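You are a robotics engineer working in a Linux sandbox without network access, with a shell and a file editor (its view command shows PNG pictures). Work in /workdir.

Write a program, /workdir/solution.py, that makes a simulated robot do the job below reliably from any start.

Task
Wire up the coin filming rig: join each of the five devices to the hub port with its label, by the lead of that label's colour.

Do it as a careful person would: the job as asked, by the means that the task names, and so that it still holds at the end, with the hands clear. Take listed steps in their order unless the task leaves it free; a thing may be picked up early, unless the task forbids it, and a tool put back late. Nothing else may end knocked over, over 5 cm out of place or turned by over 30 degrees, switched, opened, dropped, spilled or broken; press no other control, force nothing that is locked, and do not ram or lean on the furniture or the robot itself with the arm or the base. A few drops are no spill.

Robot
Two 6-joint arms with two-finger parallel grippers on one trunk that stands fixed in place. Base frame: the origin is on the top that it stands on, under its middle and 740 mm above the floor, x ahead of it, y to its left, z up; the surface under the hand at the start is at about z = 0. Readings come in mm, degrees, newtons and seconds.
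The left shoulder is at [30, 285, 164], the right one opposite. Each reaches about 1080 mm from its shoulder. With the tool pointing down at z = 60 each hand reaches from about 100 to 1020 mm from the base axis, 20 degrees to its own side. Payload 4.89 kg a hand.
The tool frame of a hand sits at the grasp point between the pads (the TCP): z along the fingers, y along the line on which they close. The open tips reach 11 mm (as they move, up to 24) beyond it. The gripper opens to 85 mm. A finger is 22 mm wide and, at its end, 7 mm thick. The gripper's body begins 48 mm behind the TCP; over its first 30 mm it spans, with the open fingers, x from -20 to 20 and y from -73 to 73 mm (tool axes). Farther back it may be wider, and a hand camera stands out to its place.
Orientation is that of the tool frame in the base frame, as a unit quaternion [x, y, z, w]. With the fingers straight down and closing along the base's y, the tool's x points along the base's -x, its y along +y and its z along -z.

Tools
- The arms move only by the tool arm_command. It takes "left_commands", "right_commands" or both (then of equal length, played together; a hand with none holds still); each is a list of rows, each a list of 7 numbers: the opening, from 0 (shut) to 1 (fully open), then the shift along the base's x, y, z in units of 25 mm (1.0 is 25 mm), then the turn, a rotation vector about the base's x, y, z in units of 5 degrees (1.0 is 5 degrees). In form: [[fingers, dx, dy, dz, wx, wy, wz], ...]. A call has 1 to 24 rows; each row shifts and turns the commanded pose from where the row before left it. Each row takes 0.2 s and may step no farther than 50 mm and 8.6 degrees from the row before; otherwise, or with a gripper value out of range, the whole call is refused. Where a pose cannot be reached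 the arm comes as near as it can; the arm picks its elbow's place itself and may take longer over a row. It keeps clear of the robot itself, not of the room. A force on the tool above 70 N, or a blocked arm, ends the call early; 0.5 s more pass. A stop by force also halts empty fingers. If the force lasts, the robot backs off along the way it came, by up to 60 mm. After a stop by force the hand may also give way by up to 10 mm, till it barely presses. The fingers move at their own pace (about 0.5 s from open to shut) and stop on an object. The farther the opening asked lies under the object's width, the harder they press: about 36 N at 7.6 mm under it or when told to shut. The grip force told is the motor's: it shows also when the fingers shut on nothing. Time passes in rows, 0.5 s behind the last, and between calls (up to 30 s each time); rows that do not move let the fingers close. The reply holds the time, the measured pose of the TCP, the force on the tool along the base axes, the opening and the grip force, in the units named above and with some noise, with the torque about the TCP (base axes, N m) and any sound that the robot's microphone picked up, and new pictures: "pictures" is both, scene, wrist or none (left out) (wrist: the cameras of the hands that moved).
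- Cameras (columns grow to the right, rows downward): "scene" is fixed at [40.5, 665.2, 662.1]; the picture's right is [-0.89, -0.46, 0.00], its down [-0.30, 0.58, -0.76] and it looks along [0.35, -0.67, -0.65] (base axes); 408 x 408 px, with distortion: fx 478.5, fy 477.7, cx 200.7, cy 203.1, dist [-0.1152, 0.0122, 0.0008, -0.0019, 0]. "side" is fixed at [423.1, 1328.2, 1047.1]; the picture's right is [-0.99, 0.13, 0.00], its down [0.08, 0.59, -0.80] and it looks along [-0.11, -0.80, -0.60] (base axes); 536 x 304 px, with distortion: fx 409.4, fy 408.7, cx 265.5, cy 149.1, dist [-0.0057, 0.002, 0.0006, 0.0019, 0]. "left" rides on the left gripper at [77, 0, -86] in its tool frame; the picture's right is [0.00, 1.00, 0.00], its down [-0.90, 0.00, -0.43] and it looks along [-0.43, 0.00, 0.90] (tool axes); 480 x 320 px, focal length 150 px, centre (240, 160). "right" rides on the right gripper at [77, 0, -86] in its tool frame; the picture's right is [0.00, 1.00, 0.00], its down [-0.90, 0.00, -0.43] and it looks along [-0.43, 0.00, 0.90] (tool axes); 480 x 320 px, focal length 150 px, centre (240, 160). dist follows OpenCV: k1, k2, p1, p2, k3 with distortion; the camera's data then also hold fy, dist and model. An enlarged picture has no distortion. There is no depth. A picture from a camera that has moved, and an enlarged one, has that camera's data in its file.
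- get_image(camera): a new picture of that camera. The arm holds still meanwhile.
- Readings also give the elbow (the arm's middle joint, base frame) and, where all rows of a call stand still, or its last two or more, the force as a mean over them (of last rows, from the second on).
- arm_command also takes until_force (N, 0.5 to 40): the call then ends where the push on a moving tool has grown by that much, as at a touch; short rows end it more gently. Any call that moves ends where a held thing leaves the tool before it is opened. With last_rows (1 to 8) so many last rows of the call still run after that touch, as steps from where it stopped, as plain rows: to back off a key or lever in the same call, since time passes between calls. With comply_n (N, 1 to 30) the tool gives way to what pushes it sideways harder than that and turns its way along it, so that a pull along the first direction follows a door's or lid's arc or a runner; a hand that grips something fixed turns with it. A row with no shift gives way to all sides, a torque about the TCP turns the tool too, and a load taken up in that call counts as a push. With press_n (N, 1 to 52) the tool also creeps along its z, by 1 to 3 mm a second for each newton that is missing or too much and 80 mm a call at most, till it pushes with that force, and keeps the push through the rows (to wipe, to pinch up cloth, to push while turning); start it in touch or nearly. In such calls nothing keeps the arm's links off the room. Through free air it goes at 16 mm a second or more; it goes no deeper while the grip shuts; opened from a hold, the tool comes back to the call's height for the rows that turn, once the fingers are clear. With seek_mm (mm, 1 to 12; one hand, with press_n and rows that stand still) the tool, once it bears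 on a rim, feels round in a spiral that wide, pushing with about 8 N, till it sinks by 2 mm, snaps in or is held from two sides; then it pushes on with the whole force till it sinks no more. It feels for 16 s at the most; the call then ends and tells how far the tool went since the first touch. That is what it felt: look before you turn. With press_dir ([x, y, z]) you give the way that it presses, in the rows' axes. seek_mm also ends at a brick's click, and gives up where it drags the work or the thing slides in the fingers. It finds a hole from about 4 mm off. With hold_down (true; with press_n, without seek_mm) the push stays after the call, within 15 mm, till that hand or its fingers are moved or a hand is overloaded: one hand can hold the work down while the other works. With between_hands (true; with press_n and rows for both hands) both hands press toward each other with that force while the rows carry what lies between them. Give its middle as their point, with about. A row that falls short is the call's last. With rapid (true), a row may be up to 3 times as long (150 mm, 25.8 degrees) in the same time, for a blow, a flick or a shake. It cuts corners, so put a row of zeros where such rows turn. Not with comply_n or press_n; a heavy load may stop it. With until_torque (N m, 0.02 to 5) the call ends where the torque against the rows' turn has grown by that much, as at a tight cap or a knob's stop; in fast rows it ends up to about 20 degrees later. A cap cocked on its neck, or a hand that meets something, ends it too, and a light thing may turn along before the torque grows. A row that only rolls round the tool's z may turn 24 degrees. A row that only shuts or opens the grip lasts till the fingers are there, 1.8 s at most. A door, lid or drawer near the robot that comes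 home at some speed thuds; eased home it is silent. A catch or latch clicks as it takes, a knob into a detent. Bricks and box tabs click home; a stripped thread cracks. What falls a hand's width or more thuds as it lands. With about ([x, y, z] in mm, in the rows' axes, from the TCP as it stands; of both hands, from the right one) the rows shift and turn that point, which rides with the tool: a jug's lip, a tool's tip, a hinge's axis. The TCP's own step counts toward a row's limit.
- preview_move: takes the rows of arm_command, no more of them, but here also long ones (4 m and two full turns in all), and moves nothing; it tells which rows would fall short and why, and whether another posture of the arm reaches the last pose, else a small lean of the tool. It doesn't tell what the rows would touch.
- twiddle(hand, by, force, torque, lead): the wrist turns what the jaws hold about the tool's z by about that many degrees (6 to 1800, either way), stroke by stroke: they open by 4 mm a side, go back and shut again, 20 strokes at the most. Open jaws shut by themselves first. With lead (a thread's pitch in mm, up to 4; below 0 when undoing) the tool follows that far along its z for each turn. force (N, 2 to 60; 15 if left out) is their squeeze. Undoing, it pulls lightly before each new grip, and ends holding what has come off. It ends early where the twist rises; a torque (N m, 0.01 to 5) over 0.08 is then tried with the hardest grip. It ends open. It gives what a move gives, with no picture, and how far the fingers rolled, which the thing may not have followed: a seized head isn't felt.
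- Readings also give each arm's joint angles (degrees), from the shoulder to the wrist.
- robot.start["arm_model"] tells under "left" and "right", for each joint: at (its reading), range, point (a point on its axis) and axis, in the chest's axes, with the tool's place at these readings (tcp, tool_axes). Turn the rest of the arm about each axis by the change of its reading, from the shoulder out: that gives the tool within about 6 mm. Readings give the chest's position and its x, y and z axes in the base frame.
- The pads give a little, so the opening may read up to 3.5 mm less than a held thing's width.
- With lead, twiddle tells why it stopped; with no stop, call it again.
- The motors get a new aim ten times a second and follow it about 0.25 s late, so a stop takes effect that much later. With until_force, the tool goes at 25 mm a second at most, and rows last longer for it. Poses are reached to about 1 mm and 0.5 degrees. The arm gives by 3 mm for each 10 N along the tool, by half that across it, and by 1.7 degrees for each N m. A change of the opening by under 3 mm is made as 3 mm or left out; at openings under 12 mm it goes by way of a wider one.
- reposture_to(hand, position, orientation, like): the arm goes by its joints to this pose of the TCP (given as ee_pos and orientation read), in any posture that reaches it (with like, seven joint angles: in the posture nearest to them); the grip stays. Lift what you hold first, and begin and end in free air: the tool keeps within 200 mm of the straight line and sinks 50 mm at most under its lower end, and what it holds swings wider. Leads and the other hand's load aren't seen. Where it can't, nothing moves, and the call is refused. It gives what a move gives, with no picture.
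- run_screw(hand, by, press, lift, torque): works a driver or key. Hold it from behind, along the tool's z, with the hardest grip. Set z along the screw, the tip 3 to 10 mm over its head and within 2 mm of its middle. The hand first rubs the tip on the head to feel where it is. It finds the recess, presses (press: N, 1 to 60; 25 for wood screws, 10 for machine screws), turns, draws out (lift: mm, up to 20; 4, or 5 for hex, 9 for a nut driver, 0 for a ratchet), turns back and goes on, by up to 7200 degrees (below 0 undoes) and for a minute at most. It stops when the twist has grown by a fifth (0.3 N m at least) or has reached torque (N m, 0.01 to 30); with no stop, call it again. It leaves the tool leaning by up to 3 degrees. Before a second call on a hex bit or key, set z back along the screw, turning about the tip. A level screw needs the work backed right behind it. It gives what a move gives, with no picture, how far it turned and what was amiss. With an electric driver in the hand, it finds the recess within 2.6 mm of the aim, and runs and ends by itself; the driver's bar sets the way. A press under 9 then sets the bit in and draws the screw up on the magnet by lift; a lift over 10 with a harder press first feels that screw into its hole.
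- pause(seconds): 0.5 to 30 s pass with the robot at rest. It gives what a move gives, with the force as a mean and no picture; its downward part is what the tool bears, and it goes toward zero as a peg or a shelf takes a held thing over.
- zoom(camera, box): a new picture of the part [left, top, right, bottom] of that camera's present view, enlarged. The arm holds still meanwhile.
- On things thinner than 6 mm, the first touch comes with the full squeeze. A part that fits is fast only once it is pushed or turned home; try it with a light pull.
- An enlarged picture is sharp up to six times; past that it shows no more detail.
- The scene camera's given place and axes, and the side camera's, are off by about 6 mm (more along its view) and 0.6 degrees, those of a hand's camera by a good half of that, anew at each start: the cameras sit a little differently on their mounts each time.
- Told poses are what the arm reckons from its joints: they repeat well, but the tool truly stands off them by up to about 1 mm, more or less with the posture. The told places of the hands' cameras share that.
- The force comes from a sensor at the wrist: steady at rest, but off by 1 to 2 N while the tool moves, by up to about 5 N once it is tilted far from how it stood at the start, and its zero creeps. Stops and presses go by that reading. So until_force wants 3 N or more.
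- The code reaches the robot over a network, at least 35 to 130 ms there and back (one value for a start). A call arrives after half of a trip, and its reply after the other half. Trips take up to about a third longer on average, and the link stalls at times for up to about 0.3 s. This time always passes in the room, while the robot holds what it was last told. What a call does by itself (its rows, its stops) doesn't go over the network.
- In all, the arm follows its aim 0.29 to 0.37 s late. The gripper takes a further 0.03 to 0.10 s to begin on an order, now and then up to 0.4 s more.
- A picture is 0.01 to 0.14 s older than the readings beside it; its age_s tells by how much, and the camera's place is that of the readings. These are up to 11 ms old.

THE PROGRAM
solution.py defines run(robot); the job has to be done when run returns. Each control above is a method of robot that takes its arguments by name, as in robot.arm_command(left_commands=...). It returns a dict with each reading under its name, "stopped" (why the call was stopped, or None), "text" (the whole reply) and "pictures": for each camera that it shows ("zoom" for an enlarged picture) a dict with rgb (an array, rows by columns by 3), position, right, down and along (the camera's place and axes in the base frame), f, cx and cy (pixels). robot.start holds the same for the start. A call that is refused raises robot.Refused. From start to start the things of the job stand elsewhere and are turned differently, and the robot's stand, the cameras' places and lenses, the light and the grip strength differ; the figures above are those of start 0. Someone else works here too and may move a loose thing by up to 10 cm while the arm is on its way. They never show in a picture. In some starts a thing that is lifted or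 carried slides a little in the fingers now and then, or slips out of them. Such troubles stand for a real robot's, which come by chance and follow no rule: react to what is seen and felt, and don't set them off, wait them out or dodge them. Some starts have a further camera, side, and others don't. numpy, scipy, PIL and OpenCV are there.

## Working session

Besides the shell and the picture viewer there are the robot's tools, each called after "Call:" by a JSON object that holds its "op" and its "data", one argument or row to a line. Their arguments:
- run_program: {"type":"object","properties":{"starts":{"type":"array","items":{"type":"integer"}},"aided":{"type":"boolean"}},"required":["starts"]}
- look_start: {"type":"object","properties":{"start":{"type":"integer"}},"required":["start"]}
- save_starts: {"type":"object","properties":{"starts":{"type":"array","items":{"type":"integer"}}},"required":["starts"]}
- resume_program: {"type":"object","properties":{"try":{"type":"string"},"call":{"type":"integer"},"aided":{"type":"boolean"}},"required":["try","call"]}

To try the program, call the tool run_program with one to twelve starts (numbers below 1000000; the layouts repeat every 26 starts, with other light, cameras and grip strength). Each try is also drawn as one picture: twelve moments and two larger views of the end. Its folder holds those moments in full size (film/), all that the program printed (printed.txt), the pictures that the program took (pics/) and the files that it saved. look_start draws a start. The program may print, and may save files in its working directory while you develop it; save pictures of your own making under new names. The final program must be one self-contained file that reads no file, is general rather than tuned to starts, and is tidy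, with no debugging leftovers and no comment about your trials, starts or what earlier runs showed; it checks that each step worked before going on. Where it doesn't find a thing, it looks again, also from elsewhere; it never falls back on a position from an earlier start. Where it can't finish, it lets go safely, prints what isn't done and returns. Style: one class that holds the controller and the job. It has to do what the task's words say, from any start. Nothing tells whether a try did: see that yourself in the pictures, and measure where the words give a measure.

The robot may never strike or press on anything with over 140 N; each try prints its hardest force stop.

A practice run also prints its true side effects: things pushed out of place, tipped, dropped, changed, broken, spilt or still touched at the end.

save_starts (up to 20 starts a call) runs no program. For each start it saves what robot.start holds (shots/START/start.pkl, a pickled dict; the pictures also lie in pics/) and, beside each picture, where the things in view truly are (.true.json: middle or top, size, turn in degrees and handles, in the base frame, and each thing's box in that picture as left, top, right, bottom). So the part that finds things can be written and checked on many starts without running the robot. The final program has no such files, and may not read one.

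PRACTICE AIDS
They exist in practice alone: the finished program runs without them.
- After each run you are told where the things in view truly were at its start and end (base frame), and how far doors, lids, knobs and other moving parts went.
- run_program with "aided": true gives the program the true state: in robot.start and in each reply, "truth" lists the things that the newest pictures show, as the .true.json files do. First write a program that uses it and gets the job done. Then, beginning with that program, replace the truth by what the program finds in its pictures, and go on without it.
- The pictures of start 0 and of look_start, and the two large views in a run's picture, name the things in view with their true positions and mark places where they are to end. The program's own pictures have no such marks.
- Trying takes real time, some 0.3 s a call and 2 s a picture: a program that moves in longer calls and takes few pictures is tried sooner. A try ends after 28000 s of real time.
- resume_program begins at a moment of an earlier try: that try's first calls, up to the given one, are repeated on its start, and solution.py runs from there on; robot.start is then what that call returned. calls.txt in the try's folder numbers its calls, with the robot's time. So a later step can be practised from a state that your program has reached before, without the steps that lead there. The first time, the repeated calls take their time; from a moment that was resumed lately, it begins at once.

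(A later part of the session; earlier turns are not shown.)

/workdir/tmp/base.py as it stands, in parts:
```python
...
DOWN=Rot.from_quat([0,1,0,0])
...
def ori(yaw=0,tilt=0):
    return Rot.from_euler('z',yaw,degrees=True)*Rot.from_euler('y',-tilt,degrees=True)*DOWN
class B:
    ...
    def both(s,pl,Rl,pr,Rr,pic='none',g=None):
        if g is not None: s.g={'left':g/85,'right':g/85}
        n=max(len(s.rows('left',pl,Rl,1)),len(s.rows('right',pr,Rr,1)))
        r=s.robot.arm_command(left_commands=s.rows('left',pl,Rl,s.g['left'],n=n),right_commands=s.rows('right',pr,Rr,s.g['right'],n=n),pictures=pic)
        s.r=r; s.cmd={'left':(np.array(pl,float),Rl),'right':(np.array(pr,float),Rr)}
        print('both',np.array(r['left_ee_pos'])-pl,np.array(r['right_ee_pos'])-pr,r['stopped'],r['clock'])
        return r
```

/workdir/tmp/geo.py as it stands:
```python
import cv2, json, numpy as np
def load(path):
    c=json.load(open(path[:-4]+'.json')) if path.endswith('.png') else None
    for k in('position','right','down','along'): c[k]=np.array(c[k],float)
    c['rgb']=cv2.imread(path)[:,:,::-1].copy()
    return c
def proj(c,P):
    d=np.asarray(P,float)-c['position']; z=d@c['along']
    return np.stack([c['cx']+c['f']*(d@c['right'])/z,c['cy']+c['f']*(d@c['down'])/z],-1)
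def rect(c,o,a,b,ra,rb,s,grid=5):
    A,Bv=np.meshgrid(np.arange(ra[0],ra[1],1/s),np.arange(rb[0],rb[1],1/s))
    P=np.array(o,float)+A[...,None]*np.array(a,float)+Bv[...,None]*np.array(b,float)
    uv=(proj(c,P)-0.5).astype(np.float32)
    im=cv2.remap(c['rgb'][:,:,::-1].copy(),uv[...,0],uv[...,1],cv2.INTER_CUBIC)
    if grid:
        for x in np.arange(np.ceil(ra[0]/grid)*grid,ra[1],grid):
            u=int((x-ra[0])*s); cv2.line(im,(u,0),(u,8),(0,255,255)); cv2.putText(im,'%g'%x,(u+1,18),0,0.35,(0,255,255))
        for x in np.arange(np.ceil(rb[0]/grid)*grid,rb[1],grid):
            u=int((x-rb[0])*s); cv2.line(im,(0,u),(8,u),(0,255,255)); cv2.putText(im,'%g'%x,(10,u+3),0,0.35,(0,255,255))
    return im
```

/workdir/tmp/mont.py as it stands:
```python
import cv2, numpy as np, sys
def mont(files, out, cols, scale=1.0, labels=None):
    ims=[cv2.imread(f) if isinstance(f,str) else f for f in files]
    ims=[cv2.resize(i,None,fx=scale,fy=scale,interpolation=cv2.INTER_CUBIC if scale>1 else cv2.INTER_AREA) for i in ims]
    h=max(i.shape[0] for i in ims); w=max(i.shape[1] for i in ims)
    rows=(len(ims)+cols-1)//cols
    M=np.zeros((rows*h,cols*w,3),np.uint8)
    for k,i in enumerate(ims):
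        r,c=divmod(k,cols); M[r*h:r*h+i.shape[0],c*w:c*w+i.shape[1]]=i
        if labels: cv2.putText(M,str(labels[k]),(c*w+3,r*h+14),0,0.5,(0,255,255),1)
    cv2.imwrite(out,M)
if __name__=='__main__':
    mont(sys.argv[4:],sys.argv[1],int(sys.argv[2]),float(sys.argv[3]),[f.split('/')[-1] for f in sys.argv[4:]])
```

Call:
{"op": "run_program", "data": {
  "starts": [0,1,5,16,20,24]
}}

```text
start 0: the program ran to its end; ended at 8 s after 25 calls; force stops 0; side effects: none; picture: runs/008_start0/film.png
truly, at the start (base frame, mm): yellow lead middle [211.0, 103.0, 3.0]; yellow plug middle [140.0, 200.0, 6.0], turned 26.0 degrees; yellow plug middle [167.0, 228.0, 6.0], turned 22.0 degrees; red lead middle [286.0, 107.0, 4.0]; red plug middle [311.0, 240.0, 6.0], turned -19.0 degrees; red plug middle [350.0, 214.0, 6.0], turned -16.0 degrees; blue lead middle [169.0, 52.0, 3.0]; blue plug middle [244.0, -59.0, 6.0], turned -145.0 degrees; blue plug middle [258.0, -26.0, 6.0], turned -140.0 degrees; white lead middle [281.0, -117.0, 3.0]; white plug middle [336.0, -233.0, 6.0], turned -144.0 degrees; white plug middle [373.0, -206.0, 6.0], turned -144.0 degrees; green lead middle [272.0, -370.0, 3.0]; green plug middle [222.0, -489.0, 6.0], turned 168.0 degrees; green plug middle [267.0, -499.0, 6.0], turned 168.0 degrees; preview monitor middle [465.0, -230.0, 91.0], turned -90.0 degrees
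truly, at the end (base frame, mm): yellow lead middle [211.0, 103.0, 3.0]; yellow plug middle [140.0, 200.0, 6.0], turned 26.0 degrees; yellow plug middle [167.0, 228.0, 6.0], turned 22.0 degrees; red lead middle [286.0, 107.0, 4.0]; red plug middle [311.0, 240.0, 6.0], turned -19.0 degrees; red plug middle [350.0, 214.0, 6.0], turned -16.0 degrees; blue lead middle [169.0, 52.0, 3.0]; blue plug middle [244.0, -59.0, 6.0], turned -145.0 degrees; blue plug middle [258.0, -26.0, 6.0], turned -140.0 degrees; white lead middle [281.0, -117.0, 3.0]; white plug middle [336.0, -233.0, 6.0], turned -144.0 degrees; white plug middle [373.0, -206.0, 6.0], turned -144.0 degrees; green lead middle [272.0, -370.0, 3.0]; green plug middle [222.0, -489.0, 6.0], turned 168.0 degrees; green plug middle [267.0, -499.0, 6.0], turned 168.0 degrees; microphone middle [465.0, 220.0, 96.0], turned -90.0 degrees
both [0. 0. 0.] [0.  0.1 0. ] None 0.9
both [-0.8  0.  -0.5] [-0.2 -0.6 -0.3] None 3.0
both [-0.2  0.2  0.3] [ 0.3 -0.5  0. ] None 4.1
both [0.1 0.1 0.2] [ 0.4 -0.1  0.3] None 6.2
both [-0.3 -0.7 -0.5] [ 0.2 -0.5  0.2] None 7.8

start 1: the program ran to its end; ended at 9 s after 25 calls; force stops 0; side effects: none; picture: runs/008_start1/film.png
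truly, at the start (base frame, mm): yellow lead middle [313.0, 328.0, 10.0]; yellow plug middle [246.0, 415.0, 6.0], turned 28.0 degrees; yellow plug middle [287.0, 437.0, 6.0], turned 28.0 degrees; red lead middle [213.0, 174.0, 6.0]; red plug middle [175.0, 297.0, 6.0], turned 2.0 degrees; red plug middle [223.0, 305.0, 6.0], turned 7.0 degrees; blue lead middle [200.0, 174.0, 3.0]; blue plug middle [115.0, 79.0, 6.0], turned 150.0 degrees; blue plug middle [154.0, 55.0, 6.0], turned 151.0 degrees; white lead middle [266.0, 51.0, 4.0]; white plug middle [242.0, -71.0, 7.0], turned 177.0 degrees; white plug middle [282.0, -77.0, 6.0], turned 176.0 degrees; green lead middle [222.0, -89.0, 3.0]; green plug middle [138.0, -188.0, 6.0], turned 151.0 degrees; green plug middle [178.0, -212.0, 6.0], turned 150.0 degrees; preview monitor middle [398.0, -134.0, 91.0], turned -90.0 degrees
truly, at the end (base frame, mm): yellow lead middle [313.0, 328.0, 10.0]; yellow plug middle [246.0, 415.0, 6.0], turned 28.0 degrees; yellow plug middle [287.0, 437.0, 6.0], turned 28.0 degrees; red lead middle [213.0, 174.0, 6.0]; red plug middle [175.0, 297.0, 6.0], turned 2.0 degrees; red plug middle [223.0, 305.0, 6.0], turned 7.0 degrees; blue lead middle [200.0, 174.0, 3.0]; blue plug middle [115.0, 79.0, 6.0], turned 150.0 degrees; blue plug middle [154.0, 55.0, 6.0], turned 151.0 degrees; white lead middle [266.0, 51.0, 4.0]; white plug middle [242.0, -71.0, 7.0], turned 177.0 degrees; white plug middle [282.0, -77.0, 6.0], turned 176.0 degrees; green lead middle [222.0, -89.0, 3.0]; green plug middle [138.0, -188.0, 6.0], turned 151.0 degrees; green plug middle [178.0, -212.0, 6.0], turned 150.0 degrees; video microscope middle [393.0, 220.0, 105.0], turned -91.0 degrees
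both [ 0.   0.  -0.1] [-0.2 -0.1  0. ] None 0.9
both [-0.9 -0.2  0.5] [-0.4  0.  -0.1] None 3.9
both [-0.2  0.1  0.1] [-0.3 -0.7  0.2] None 5.0
both [-6.4 18.2 35.8] [ -5.8 -20.9  36.3] stopped in row 3 (right hand): the arm was blocked (forearm on something outside); the commanded pose is now the measured one 7.4
both [-6.  18.  36.4] [ -5.6 -21.2  36.1] None 9.2

start 5: the program ran to its end; ended at 9 s after 25 calls; force stops 0; side effects: none; picture: runs/008_start5/film.png
truly, at the start (base frame, mm): yellow lead middle [230.0, 288.0, 3.0]; yellow plug middle [172.0, 396.0, 6.0], turned 28.0 degrees; yellow plug middle [213.0, 417.0, 6.0], turned 28.0 degrees; red lead middle [338.0, 112.0, 4.0]; red plug middle [279.0, 223.0, 6.0], turned 11.0 degrees; red plug middle [317.0, 243.0, 6.0], turned 21.0 degrees; blue lead middle [293.0, 140.0, 4.0]; blue plug middle [190.0, 55.0, 6.0], turned 141.0 degrees; blue plug middle [234.0, 32.0, 8.0], turned 135.0 degrees; white lead middle [273.0, -27.0, 3.0]; white plug middle [276.0, -158.0, 6.0], turned -150.0 degrees; white plug middle [316.0, -135.0, 6.0], turned -150.0 degrees; green lead middle [224.0, -253.0, 3.0]; green plug middle [191.0, -378.0, 6.0], turned 176.0 degrees; green plug middle [237.0, -382.0, 6.0], turned 176.0 degrees; preview monitor middle [465.0, -180.0, 91.0], turned -90.0 degrees
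truly, at the end (base frame, mm): yellow lead middle [230.0, 288.0, 3.0]; yellow plug middle [172.0, 396.0, 6.0], turned 28.0 degrees; yellow plug middle [213.0, 417.0, 6.0], turned 28.0 degrees; red lead middle [338.0, 112.0, 4.0]; red plug middle [279.0, 223.0, 6.0], turned 11.0 degrees; red plug middle [317.0, 243.0, 6.0], turned 21.0 degrees; blue lead middle [293.0, 140.0, 4.0]; blue plug middle [190.0, 55.0, 6.0], turned 141.0 degrees; blue plug middle [234.0, 32.0, 8.0], turned 135.0 degrees; white lead middle [273.0, -27.0, 3.0]; white plug middle [276.0, -158.0, 6.0], turned -150.0 degrees; white plug middle [316.0, -135.0, 6.0], turned -150.0 degrees; green lead middle [224.0, -253.0, 3.0]; green plug middle [191.0, -378.0, 6.0], turned 176.0 degrees; green plug middle [237.0, -382.0, 6.0], turned 176.0 degrees; video microscope middle [465.0, 170.0, 105.0], turned -90.0 degrees
both [-0.1  0.2 -0.1] [ 0.1  0.2 -0.3] None 0.9
both [ 0.   0.5 -0.2] [-0.3  0.3 -0.6] None 3.0
both [-0.1  0.6  0. ] [0.  0.4 0.4] None 4.0
both [0.8 0.4 0.3] [ 0.3 -0.1  0.4] None 6.6
both [ 0.6 -0.1  0. ] [0.7 0.2 0.3] None 8.4

start 16: the program ran to its end; ended at 10 s after 25 calls; force stops 0; side effects: none; picture: runs/008_start16/film.png
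truly, at the start (base frame, mm): yellow lead middle [318.0, 401.0, 3.0]; yellow plug middle [310.0, 528.0, 6.0], turned -7.0 degrees; yellow plug middle [356.0, 523.0, 6.0], turned -7.0 degrees; red lead middle [299.0, 94.0, 5.0]; red plug middle [289.0, 224.0, 6.0], turned -7.0 degrees; red plug middle [335.0, 219.0, 6.0], turned -7.0 degrees; blue lead middle [122.0, 18.0, 3.0]; blue plug middle [177.0, -98.0, 6.0], turned -144.0 degrees; blue plug middle [215.0, -71.0, 6.0], turned -144.0 degrees; white lead middle [270.0, 16.0, 3.0]; white plug middle [285.0, -111.0, 6.0], turned -163.0 degrees; white plug middle [329.0, -97.0, 6.0], turned -163.0 degrees; green lead middle [240.0, -160.0, 3.0]; green plug middle [222.0, -249.0, 6.0], turned 147.0 degrees; green plug middle [260.0, -274.0, 6.0], turned 147.0 degrees; ring light middle [430.0, 427.0, 126.0], turned -87.0 degrees
truly, at the end (base frame, mm): yellow lead middle [318.0, 401.0, 3.0]; yellow plug middle [310.0, 528.0, 6.0], turned -7.0 degrees; yellow plug middle [356.0, 523.0, 6.0], turned -7.0 degrees; red lead middle [299.0, 94.0, 5.0]; red plug middle [289.0, 224.0, 6.0], turned -7.0 degrees; red plug middle [335.0, 219.0, 6.0], turned -7.0 degrees; blue lead middle [122.0, 18.0, 3.0]; blue plug middle [177.0, -98.0, 6.0], turned -144.0 degrees; blue plug middle [215.0, -71.0, 6.0], turned -144.0 degrees; white lead middle [270.0, 16.0, 3.0]; white plug middle [285.0, -111.0, 6.0], turned -163.0 degrees; white plug middle [329.0, -97.0, 6.0], turned -163.0 degrees; green lead middle [240.0, -160.0, 3.0]; green plug middle [222.0, -249.0, 6.0], turned 147.0 degrees; green plug middle [260.0, -274.0, 6.0], turned 147.0 degrees; video microscope middle [465.0, 220.0, 105.0], turned -90.0 degrees
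both [-0.4 -0.1  0. ] [ 0.   0.  -0.1] None 0.9
both [-0.8 -0.3 -0.5] [-0.4  0.  -0.8] None 3.2
both [-0.6  0.   0.2] [ 0.2  0.1 -0.4] None 4.3
both [-6.7 18.6 36.2] [ -5.5 -20.3  37. ] stopped in row 3 (right hand): the arm was blocked (forearm on something outside); the commanded pose is now the measured one 7.3
both [-6.  18.4 36.1] [ -5.7 -20.2  36.9] None 9.3

start 20: the program ran to its end; ended at 8 s after 25 calls; force stops 0; side effects: none; picture: runs/008_start20/film.png
truly, at the start (base frame, mm): yellow lead middle [302.0, 152.0, 3.0]; yellow plug middle [213.0, 243.0, 6.0], turned 31.0 degrees; yellow plug middle [252.0, 269.0, 6.0], turned 33.0 degrees; red lead middle [334.0, 65.0, 5.0]; red plug middle [288.0, 190.0, 6.0], turned 14.0 degrees; red plug middle [330.0, 192.0, 6.0], turned 14.0 degrees; blue lead middle [259.0, -57.0, 3.0]; blue plug middle [184.0, -159.0, 6.0], turned 153.0 degrees; blue plug middle [224.0, -182.0, 6.0], turned 156.0 degrees; white lead middle [325.0, -211.0, 3.0]; white plug middle [283.0, -332.0, 6.0], turned 171.0 degrees; white plug middle [329.0, -339.0, 6.0], turned 171.0 degrees; green lead middle [217.0, -228.0, 3.0]; green plug middle [156.0, -343.0, 6.0], turned 163.0 degrees; green plug middle [200.0, -357.0, 6.0], turned 162.0 degrees; video camera middle [464.0, -376.0, 110.0], turned -91.0 degrees
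truly, at the end (base frame, mm): yellow lead middle [302.0, 152.0, 3.0]; yellow plug middle [213.0, 243.0, 6.0], turned 31.0 degrees; yellow plug middle [252.0, 269.0, 6.0], turned 33.0 degrees; red lead middle [334.0, 65.0, 5.0]; red plug middle [288.0, 190.0, 6.0], turned 14.0 degrees; red plug middle [330.0, 192.0, 6.0], turned 14.0 degrees; blue lead middle [259.0, -57.0, 3.0]; blue plug middle [184.0, -159.0, 6.0], turned 153.0 degrees; blue plug middle [224.0, -182.0, 6.0], turned 156.0 degrees; white lead middle [325.0, -211.0, 3.0]; white plug middle [283.0, -332.0, 6.0], turned 171.0 degrees; white plug middle [329.0, -339.0, 6.0], turned 171.0 degrees; green lead middle [217.0, -228.0, 3.0]; green plug middle [156.0, -343.0, 6.0], turned 163.0 degrees; green plug middle [200.0, -357.0, 6.0], turned 162.0 degrees; microphone middle [465.0, 220.0, 96.0], turned -90.0 degrees
both [-0.3 -0.4 -0.3] [0.1 0.  0.3] None 0.8
both [ 0.2 -0.5 -0.5] [ 0.1 -0.5  0.1] None 3.1
both [-0.2 -0.1 -0.2] [ 0.5 -1.1  0.1] None 4.1
both [0.6 0.5 0.1] [ 0.5 -0.5  0.3] None 6.4
both [0.6 0.3 0.3] [ 0.3 -0.3  0. ] None 8.1

start 24: the program ran to its end; ended at 9 s after 25 calls; force stops 0; side effects: none; picture: runs/008_start24/film.png
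truly, at the start (base frame, mm): yellow lead middle [199.0, 203.0, 3.0]; yellow plug middle [138.0, 315.0, 6.0], turned 18.0 degrees; yellow plug middle [181.0, 330.0, 6.0], turned 18.0 degrees; red lead middle [267.0, 62.0, 3.0]; red plug middle [293.0, 189.0, 6.0], turned -22.0 degrees; red plug middle [336.0, 172.0, 6.0], turned -22.0 degrees; blue lead middle [99.0, 92.0, 3.0]; blue plug middle [139.0, -30.0, 6.0], turned -151.0 degrees; blue plug middle [180.0, -8.0, 6.0], turned -151.0 degrees; white lead middle [320.0, -146.0, 3.0]; white plug middle [331.0, -273.0, 6.0], turned -164.0 degrees; white plug middle [376.0, -261.0, 6.0], turned -164.0 degrees; green lead middle [321.0, -358.0, 3.0]; green plug middle [305.0, -466.0, 6.0], turned 153.0 degrees; green plug middle [346.0, -487.0, 6.0], turned 153.0 degrees; preview monitor middle [465.0, -230.0, 91.0], turned -90.0 degrees
truly, at the end (base frame, mm): yellow lead middle [199.0, 203.0, 3.0]; yellow plug middle [138.0, 315.0, 6.0], turned 18.0 degrees; yellow plug middle [181.0, 330.0, 6.0], turned 18.0 degrees; red lead middle [267.0, 62.0, 3.0]; red plug middle [293.0, 189.0, 6.0], turned -22.0 degrees; red plug middle [336.0, 172.0, 6.0], turned -22.0 degrees; blue lead middle [99.0, 92.0, 3.0]; blue plug middle [139.0, -30.0, 6.0], turned -151.0 degrees; blue plug middle [180.0, -8.0, 6.0], turned -151.0 degrees; white lead middle [320.0, -146.0, 3.0]; white plug middle [331.0, -273.0, 6.0], turned -164.0 degrees; white plug middle [376.0, -261.0, 6.0], turned -164.0 degrees; green lead middle [321.0, -358.0, 3.0]; green plug middle [305.0, -466.0, 6.0], turned 153.0 degrees; green plug middle [346.0, -487.0, 6.0], turned 153.0 degrees; microphone middle [465.0, 220.0, 96.0], turned -90.0 degrees
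both [0. 0. 0.] [-0.3  0.   0.4] None 0.9
both [-0.5 -0.6  0.4] [-0.5  0.1  0.1] None 2.8
both [-0.3  0.   0.7] [-0.5  0.5  0.7] None 3.9
both [ 0.4 -0.7  0.6] [0.  0.6 0.8] None 6.7
both [ 0.6 -0.8  0.1] [-0.1  0.3  0.4] None 8.9
```

```bash
cd /workdir; ls runs/008_start16/film; python3 -c "
import sys,pickle; sys.path.insert(0,'tmp')
from mont import mont
import glob
d=pickle.load(open('runs/008_start16/data.pkl','rb'))
print(d[-1]['joints'],d[-1]['pos'],d[-2]['joints'])
f=sorted(glob.glob('runs/008_start16/film/*.png'))
mont([f[-1],sorted(glob.glob('runs/008_start1/film/*.png'))[-1]],'tmp/m2.png',2,1.5)
mont([c['rgb'][:,:,::-1] for c in d],'tmp/m1.png',4,0.8)
"
```

```text
00_0s.png
01_0s.png
02_0s.png
03_5s.png
04_5s.png
05_5s.png
06_5s.png
07_5s.png
08_5s.png
09_10s.png
10_10s.png
11_10s.png
[13.8, -24.4, 0.0, 130.8, 98.3, 88.4, 13.8] [284.3, -220.2, 186.9] [14.0, -24.5, 0.0, 131.0, 98.7, 88.2, 13.8]
```

View /workdir/tmp/m2.png

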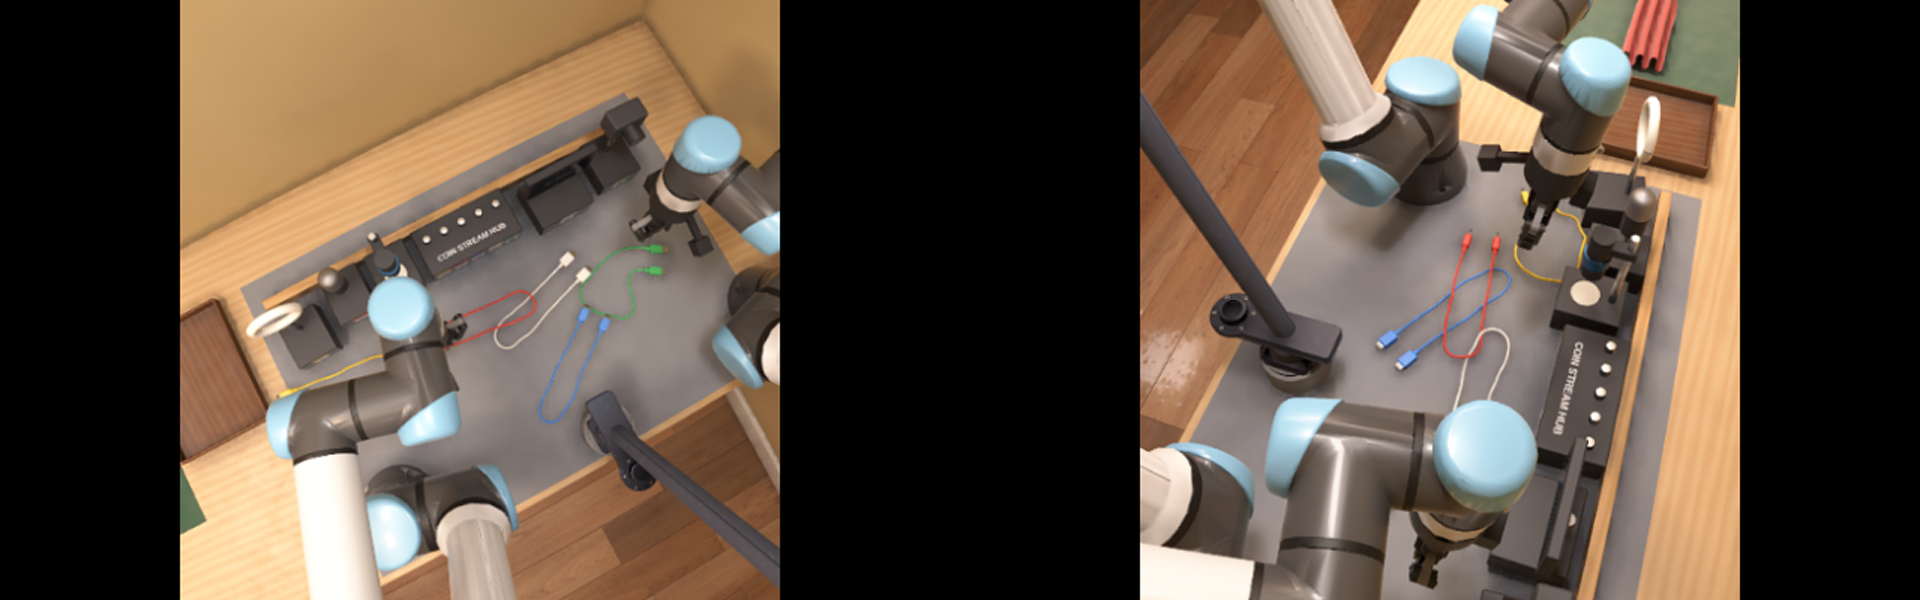

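View /workdir/tmp/m1.png

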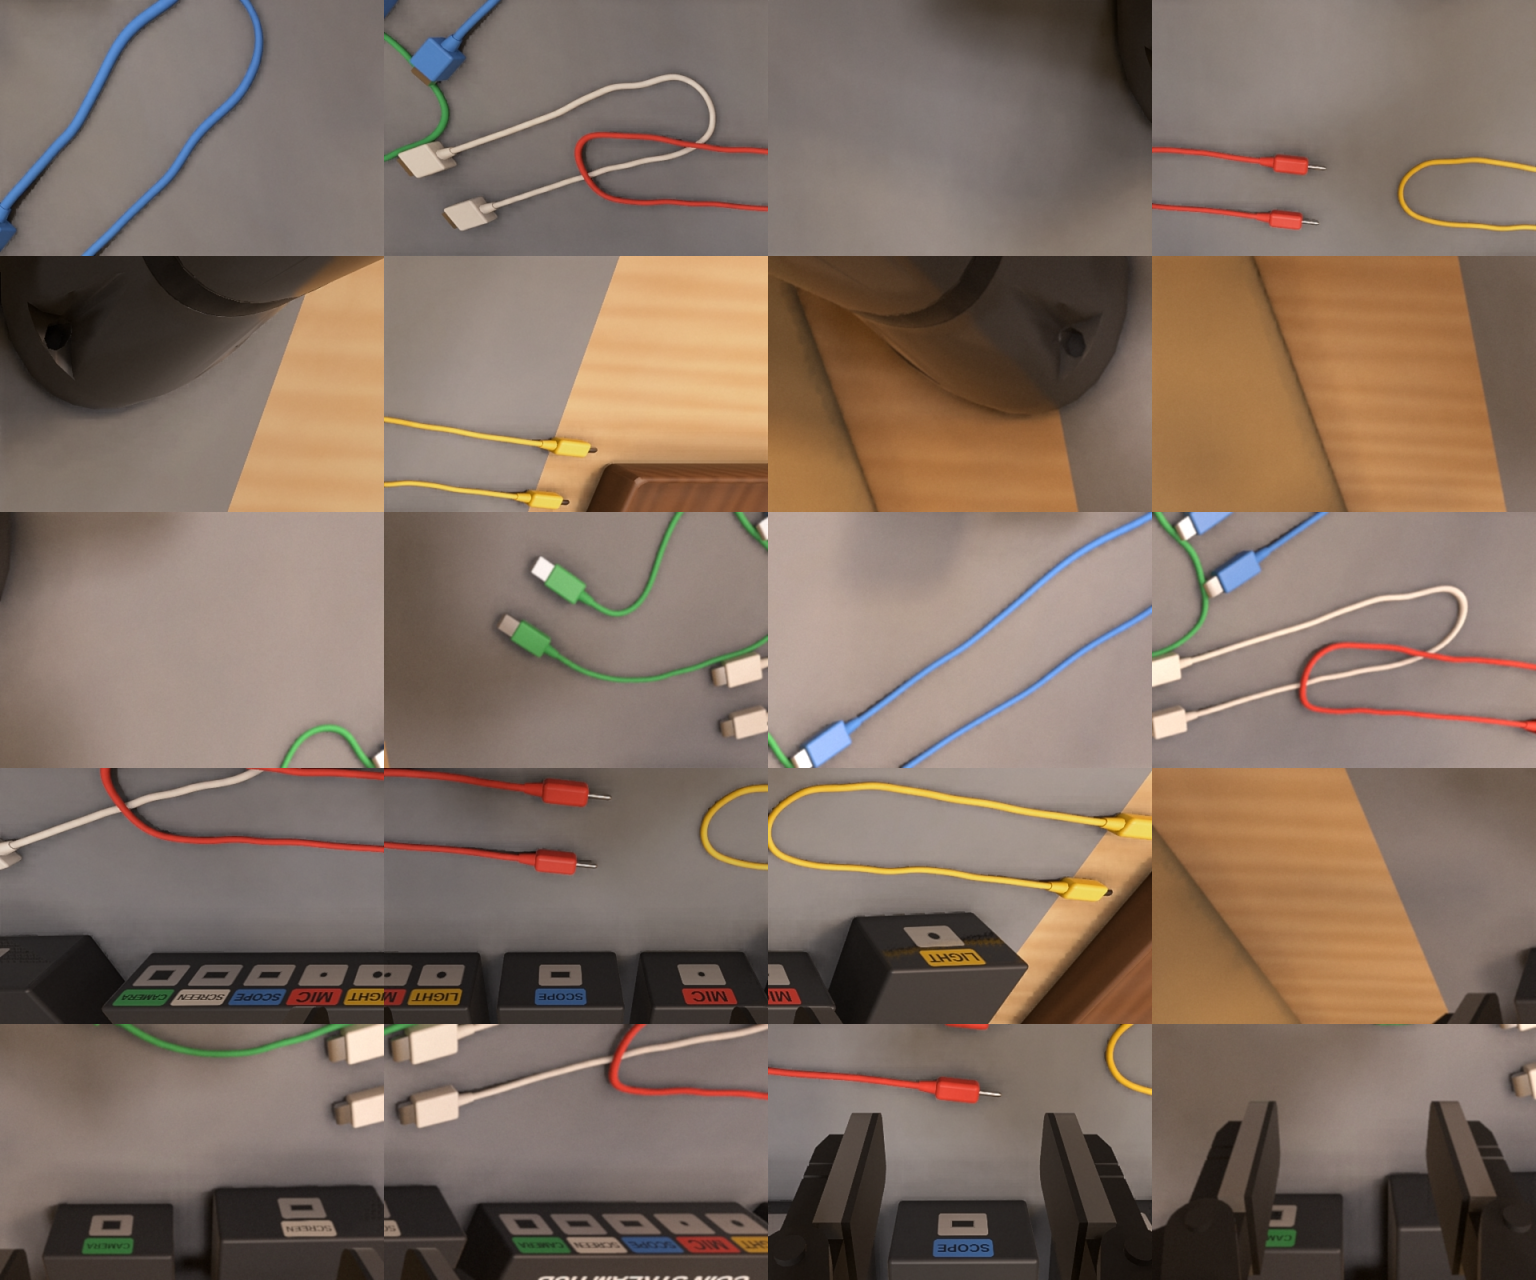

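```bash
cd /workdir; cat > tmp/t1.py <<'E'
import sys,pickle; sys.path.insert(0,'tmp')
from geo import *; from mont import mont
ims=[]
for s in (0,1,8,16,20,24):
    d=pickle.load(open(f'shots/{s}/start.pkl','rb'))
    a=rect(d['pictures']['right'],[0,0,0],[0,-1,0],[-1,0,0],(0,800),(-800,-200),0.5,100)
    b=rect(d['pictures']['left'],[0,0,0],[0,-1,0],[-1,0,0],(-800,0),(-800,-200),0.5,100)
    ims.append(np.hstack([b,a]))
mont(ims,'tmp/m1.png',2,1,(0,1,8,16,20,24))
E
python3 tmp/t1.py
```

```text
(no output)
```

View /workdir/tmp/m1.png

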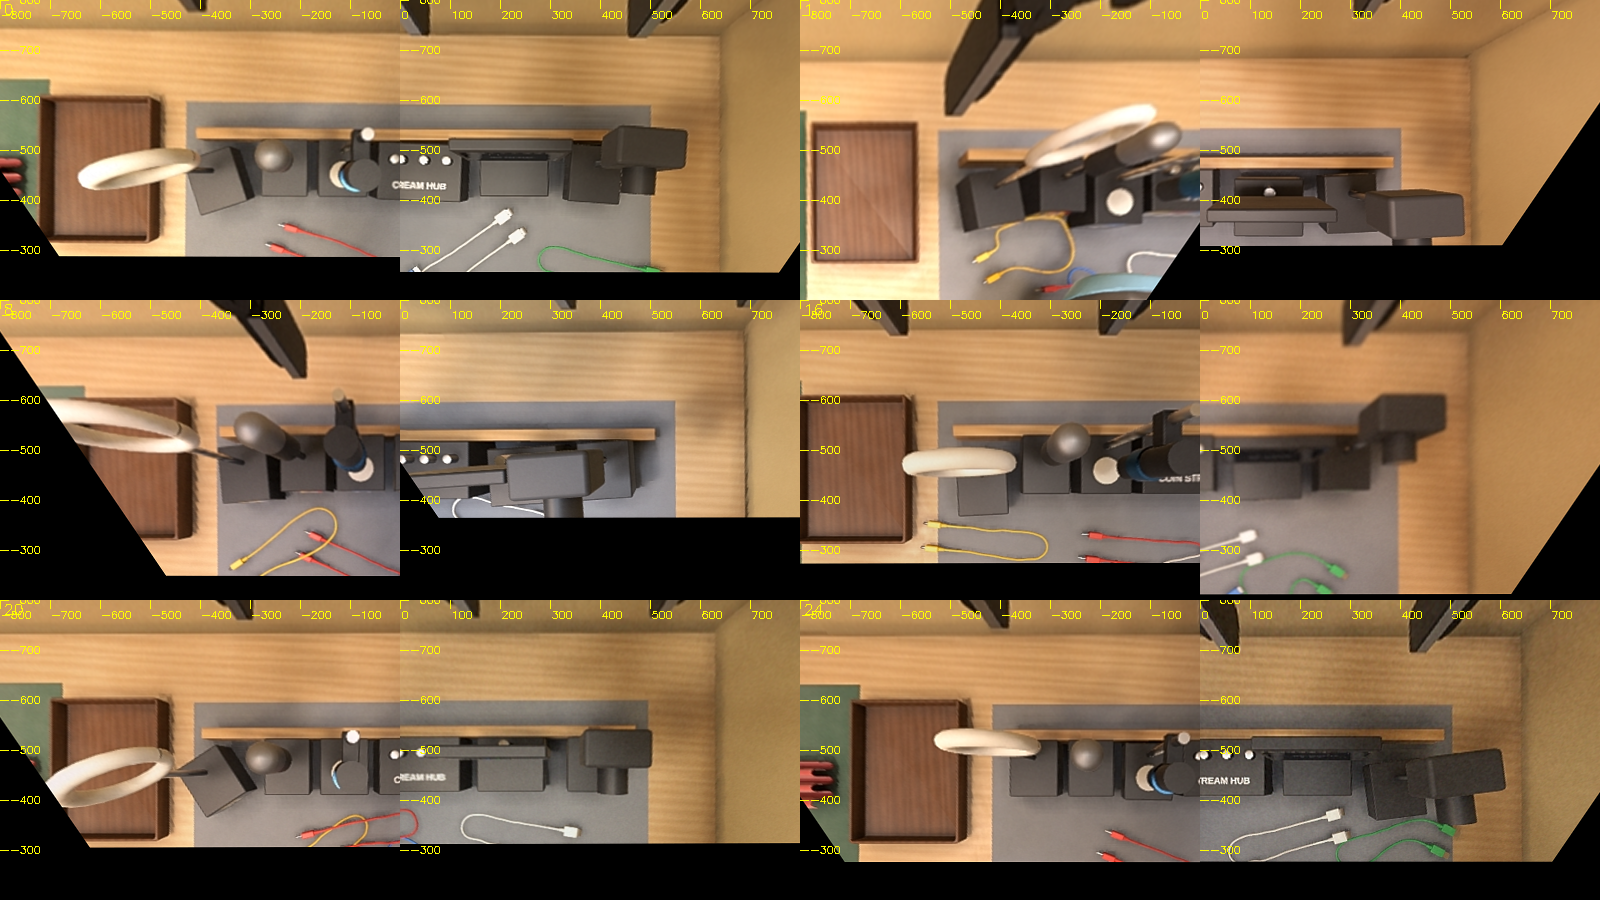

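```bash
cd /workdir; cat tmp/base.py > solution.py; cat >> solution.py <<'E'
def run(robot):
    b=B(robot); data=[]
    def shot(h,box,tag):
        c=robot.zoom(camera=h,box=box)['pictures']['zoom']
        data.append(dict(c,hand=h,tag=tag,box=box,pos=b.r[h+'_ee_pos'],quat=b.r[h+'_orientation'],opening=b.r[h+'_opening'],joints=b.r[h+'_joint angles']))
    up=lambda h: np.r_[b.cmd[h][0][:2],max(b.cmd[h][0][2],340)]
    b.both(up('left'),DOWN,up('right'),DOWN)
    b.both([270,286,340],DOWN,[270,-286,340],DOWN)
    b.both([270,286,270],DOWN,[270,-286,270],DOWN)
    for h in('left','right'):
        for u in (60,180,300):
            for v in (0,90): shot(h,[u-15,v,u+135,v+100],'mat')
    b.both([290,286,230],ori(0,15),[290,-286,230],ori(0,15))
    for h in('left','right'):
        for u in (70,180,290): shot(h,[u,100,u+132,188],'row')
    b.both([290,286,130],ori(0,-10),[290,-286,130],ori(0,-10),g=40)
    for h in('left','right'):
        shot(h,[186,160,294,232],'fingers')
    pickle.dump(data,open('data.pkl','wb'))
E
```

```text
(no output)
```

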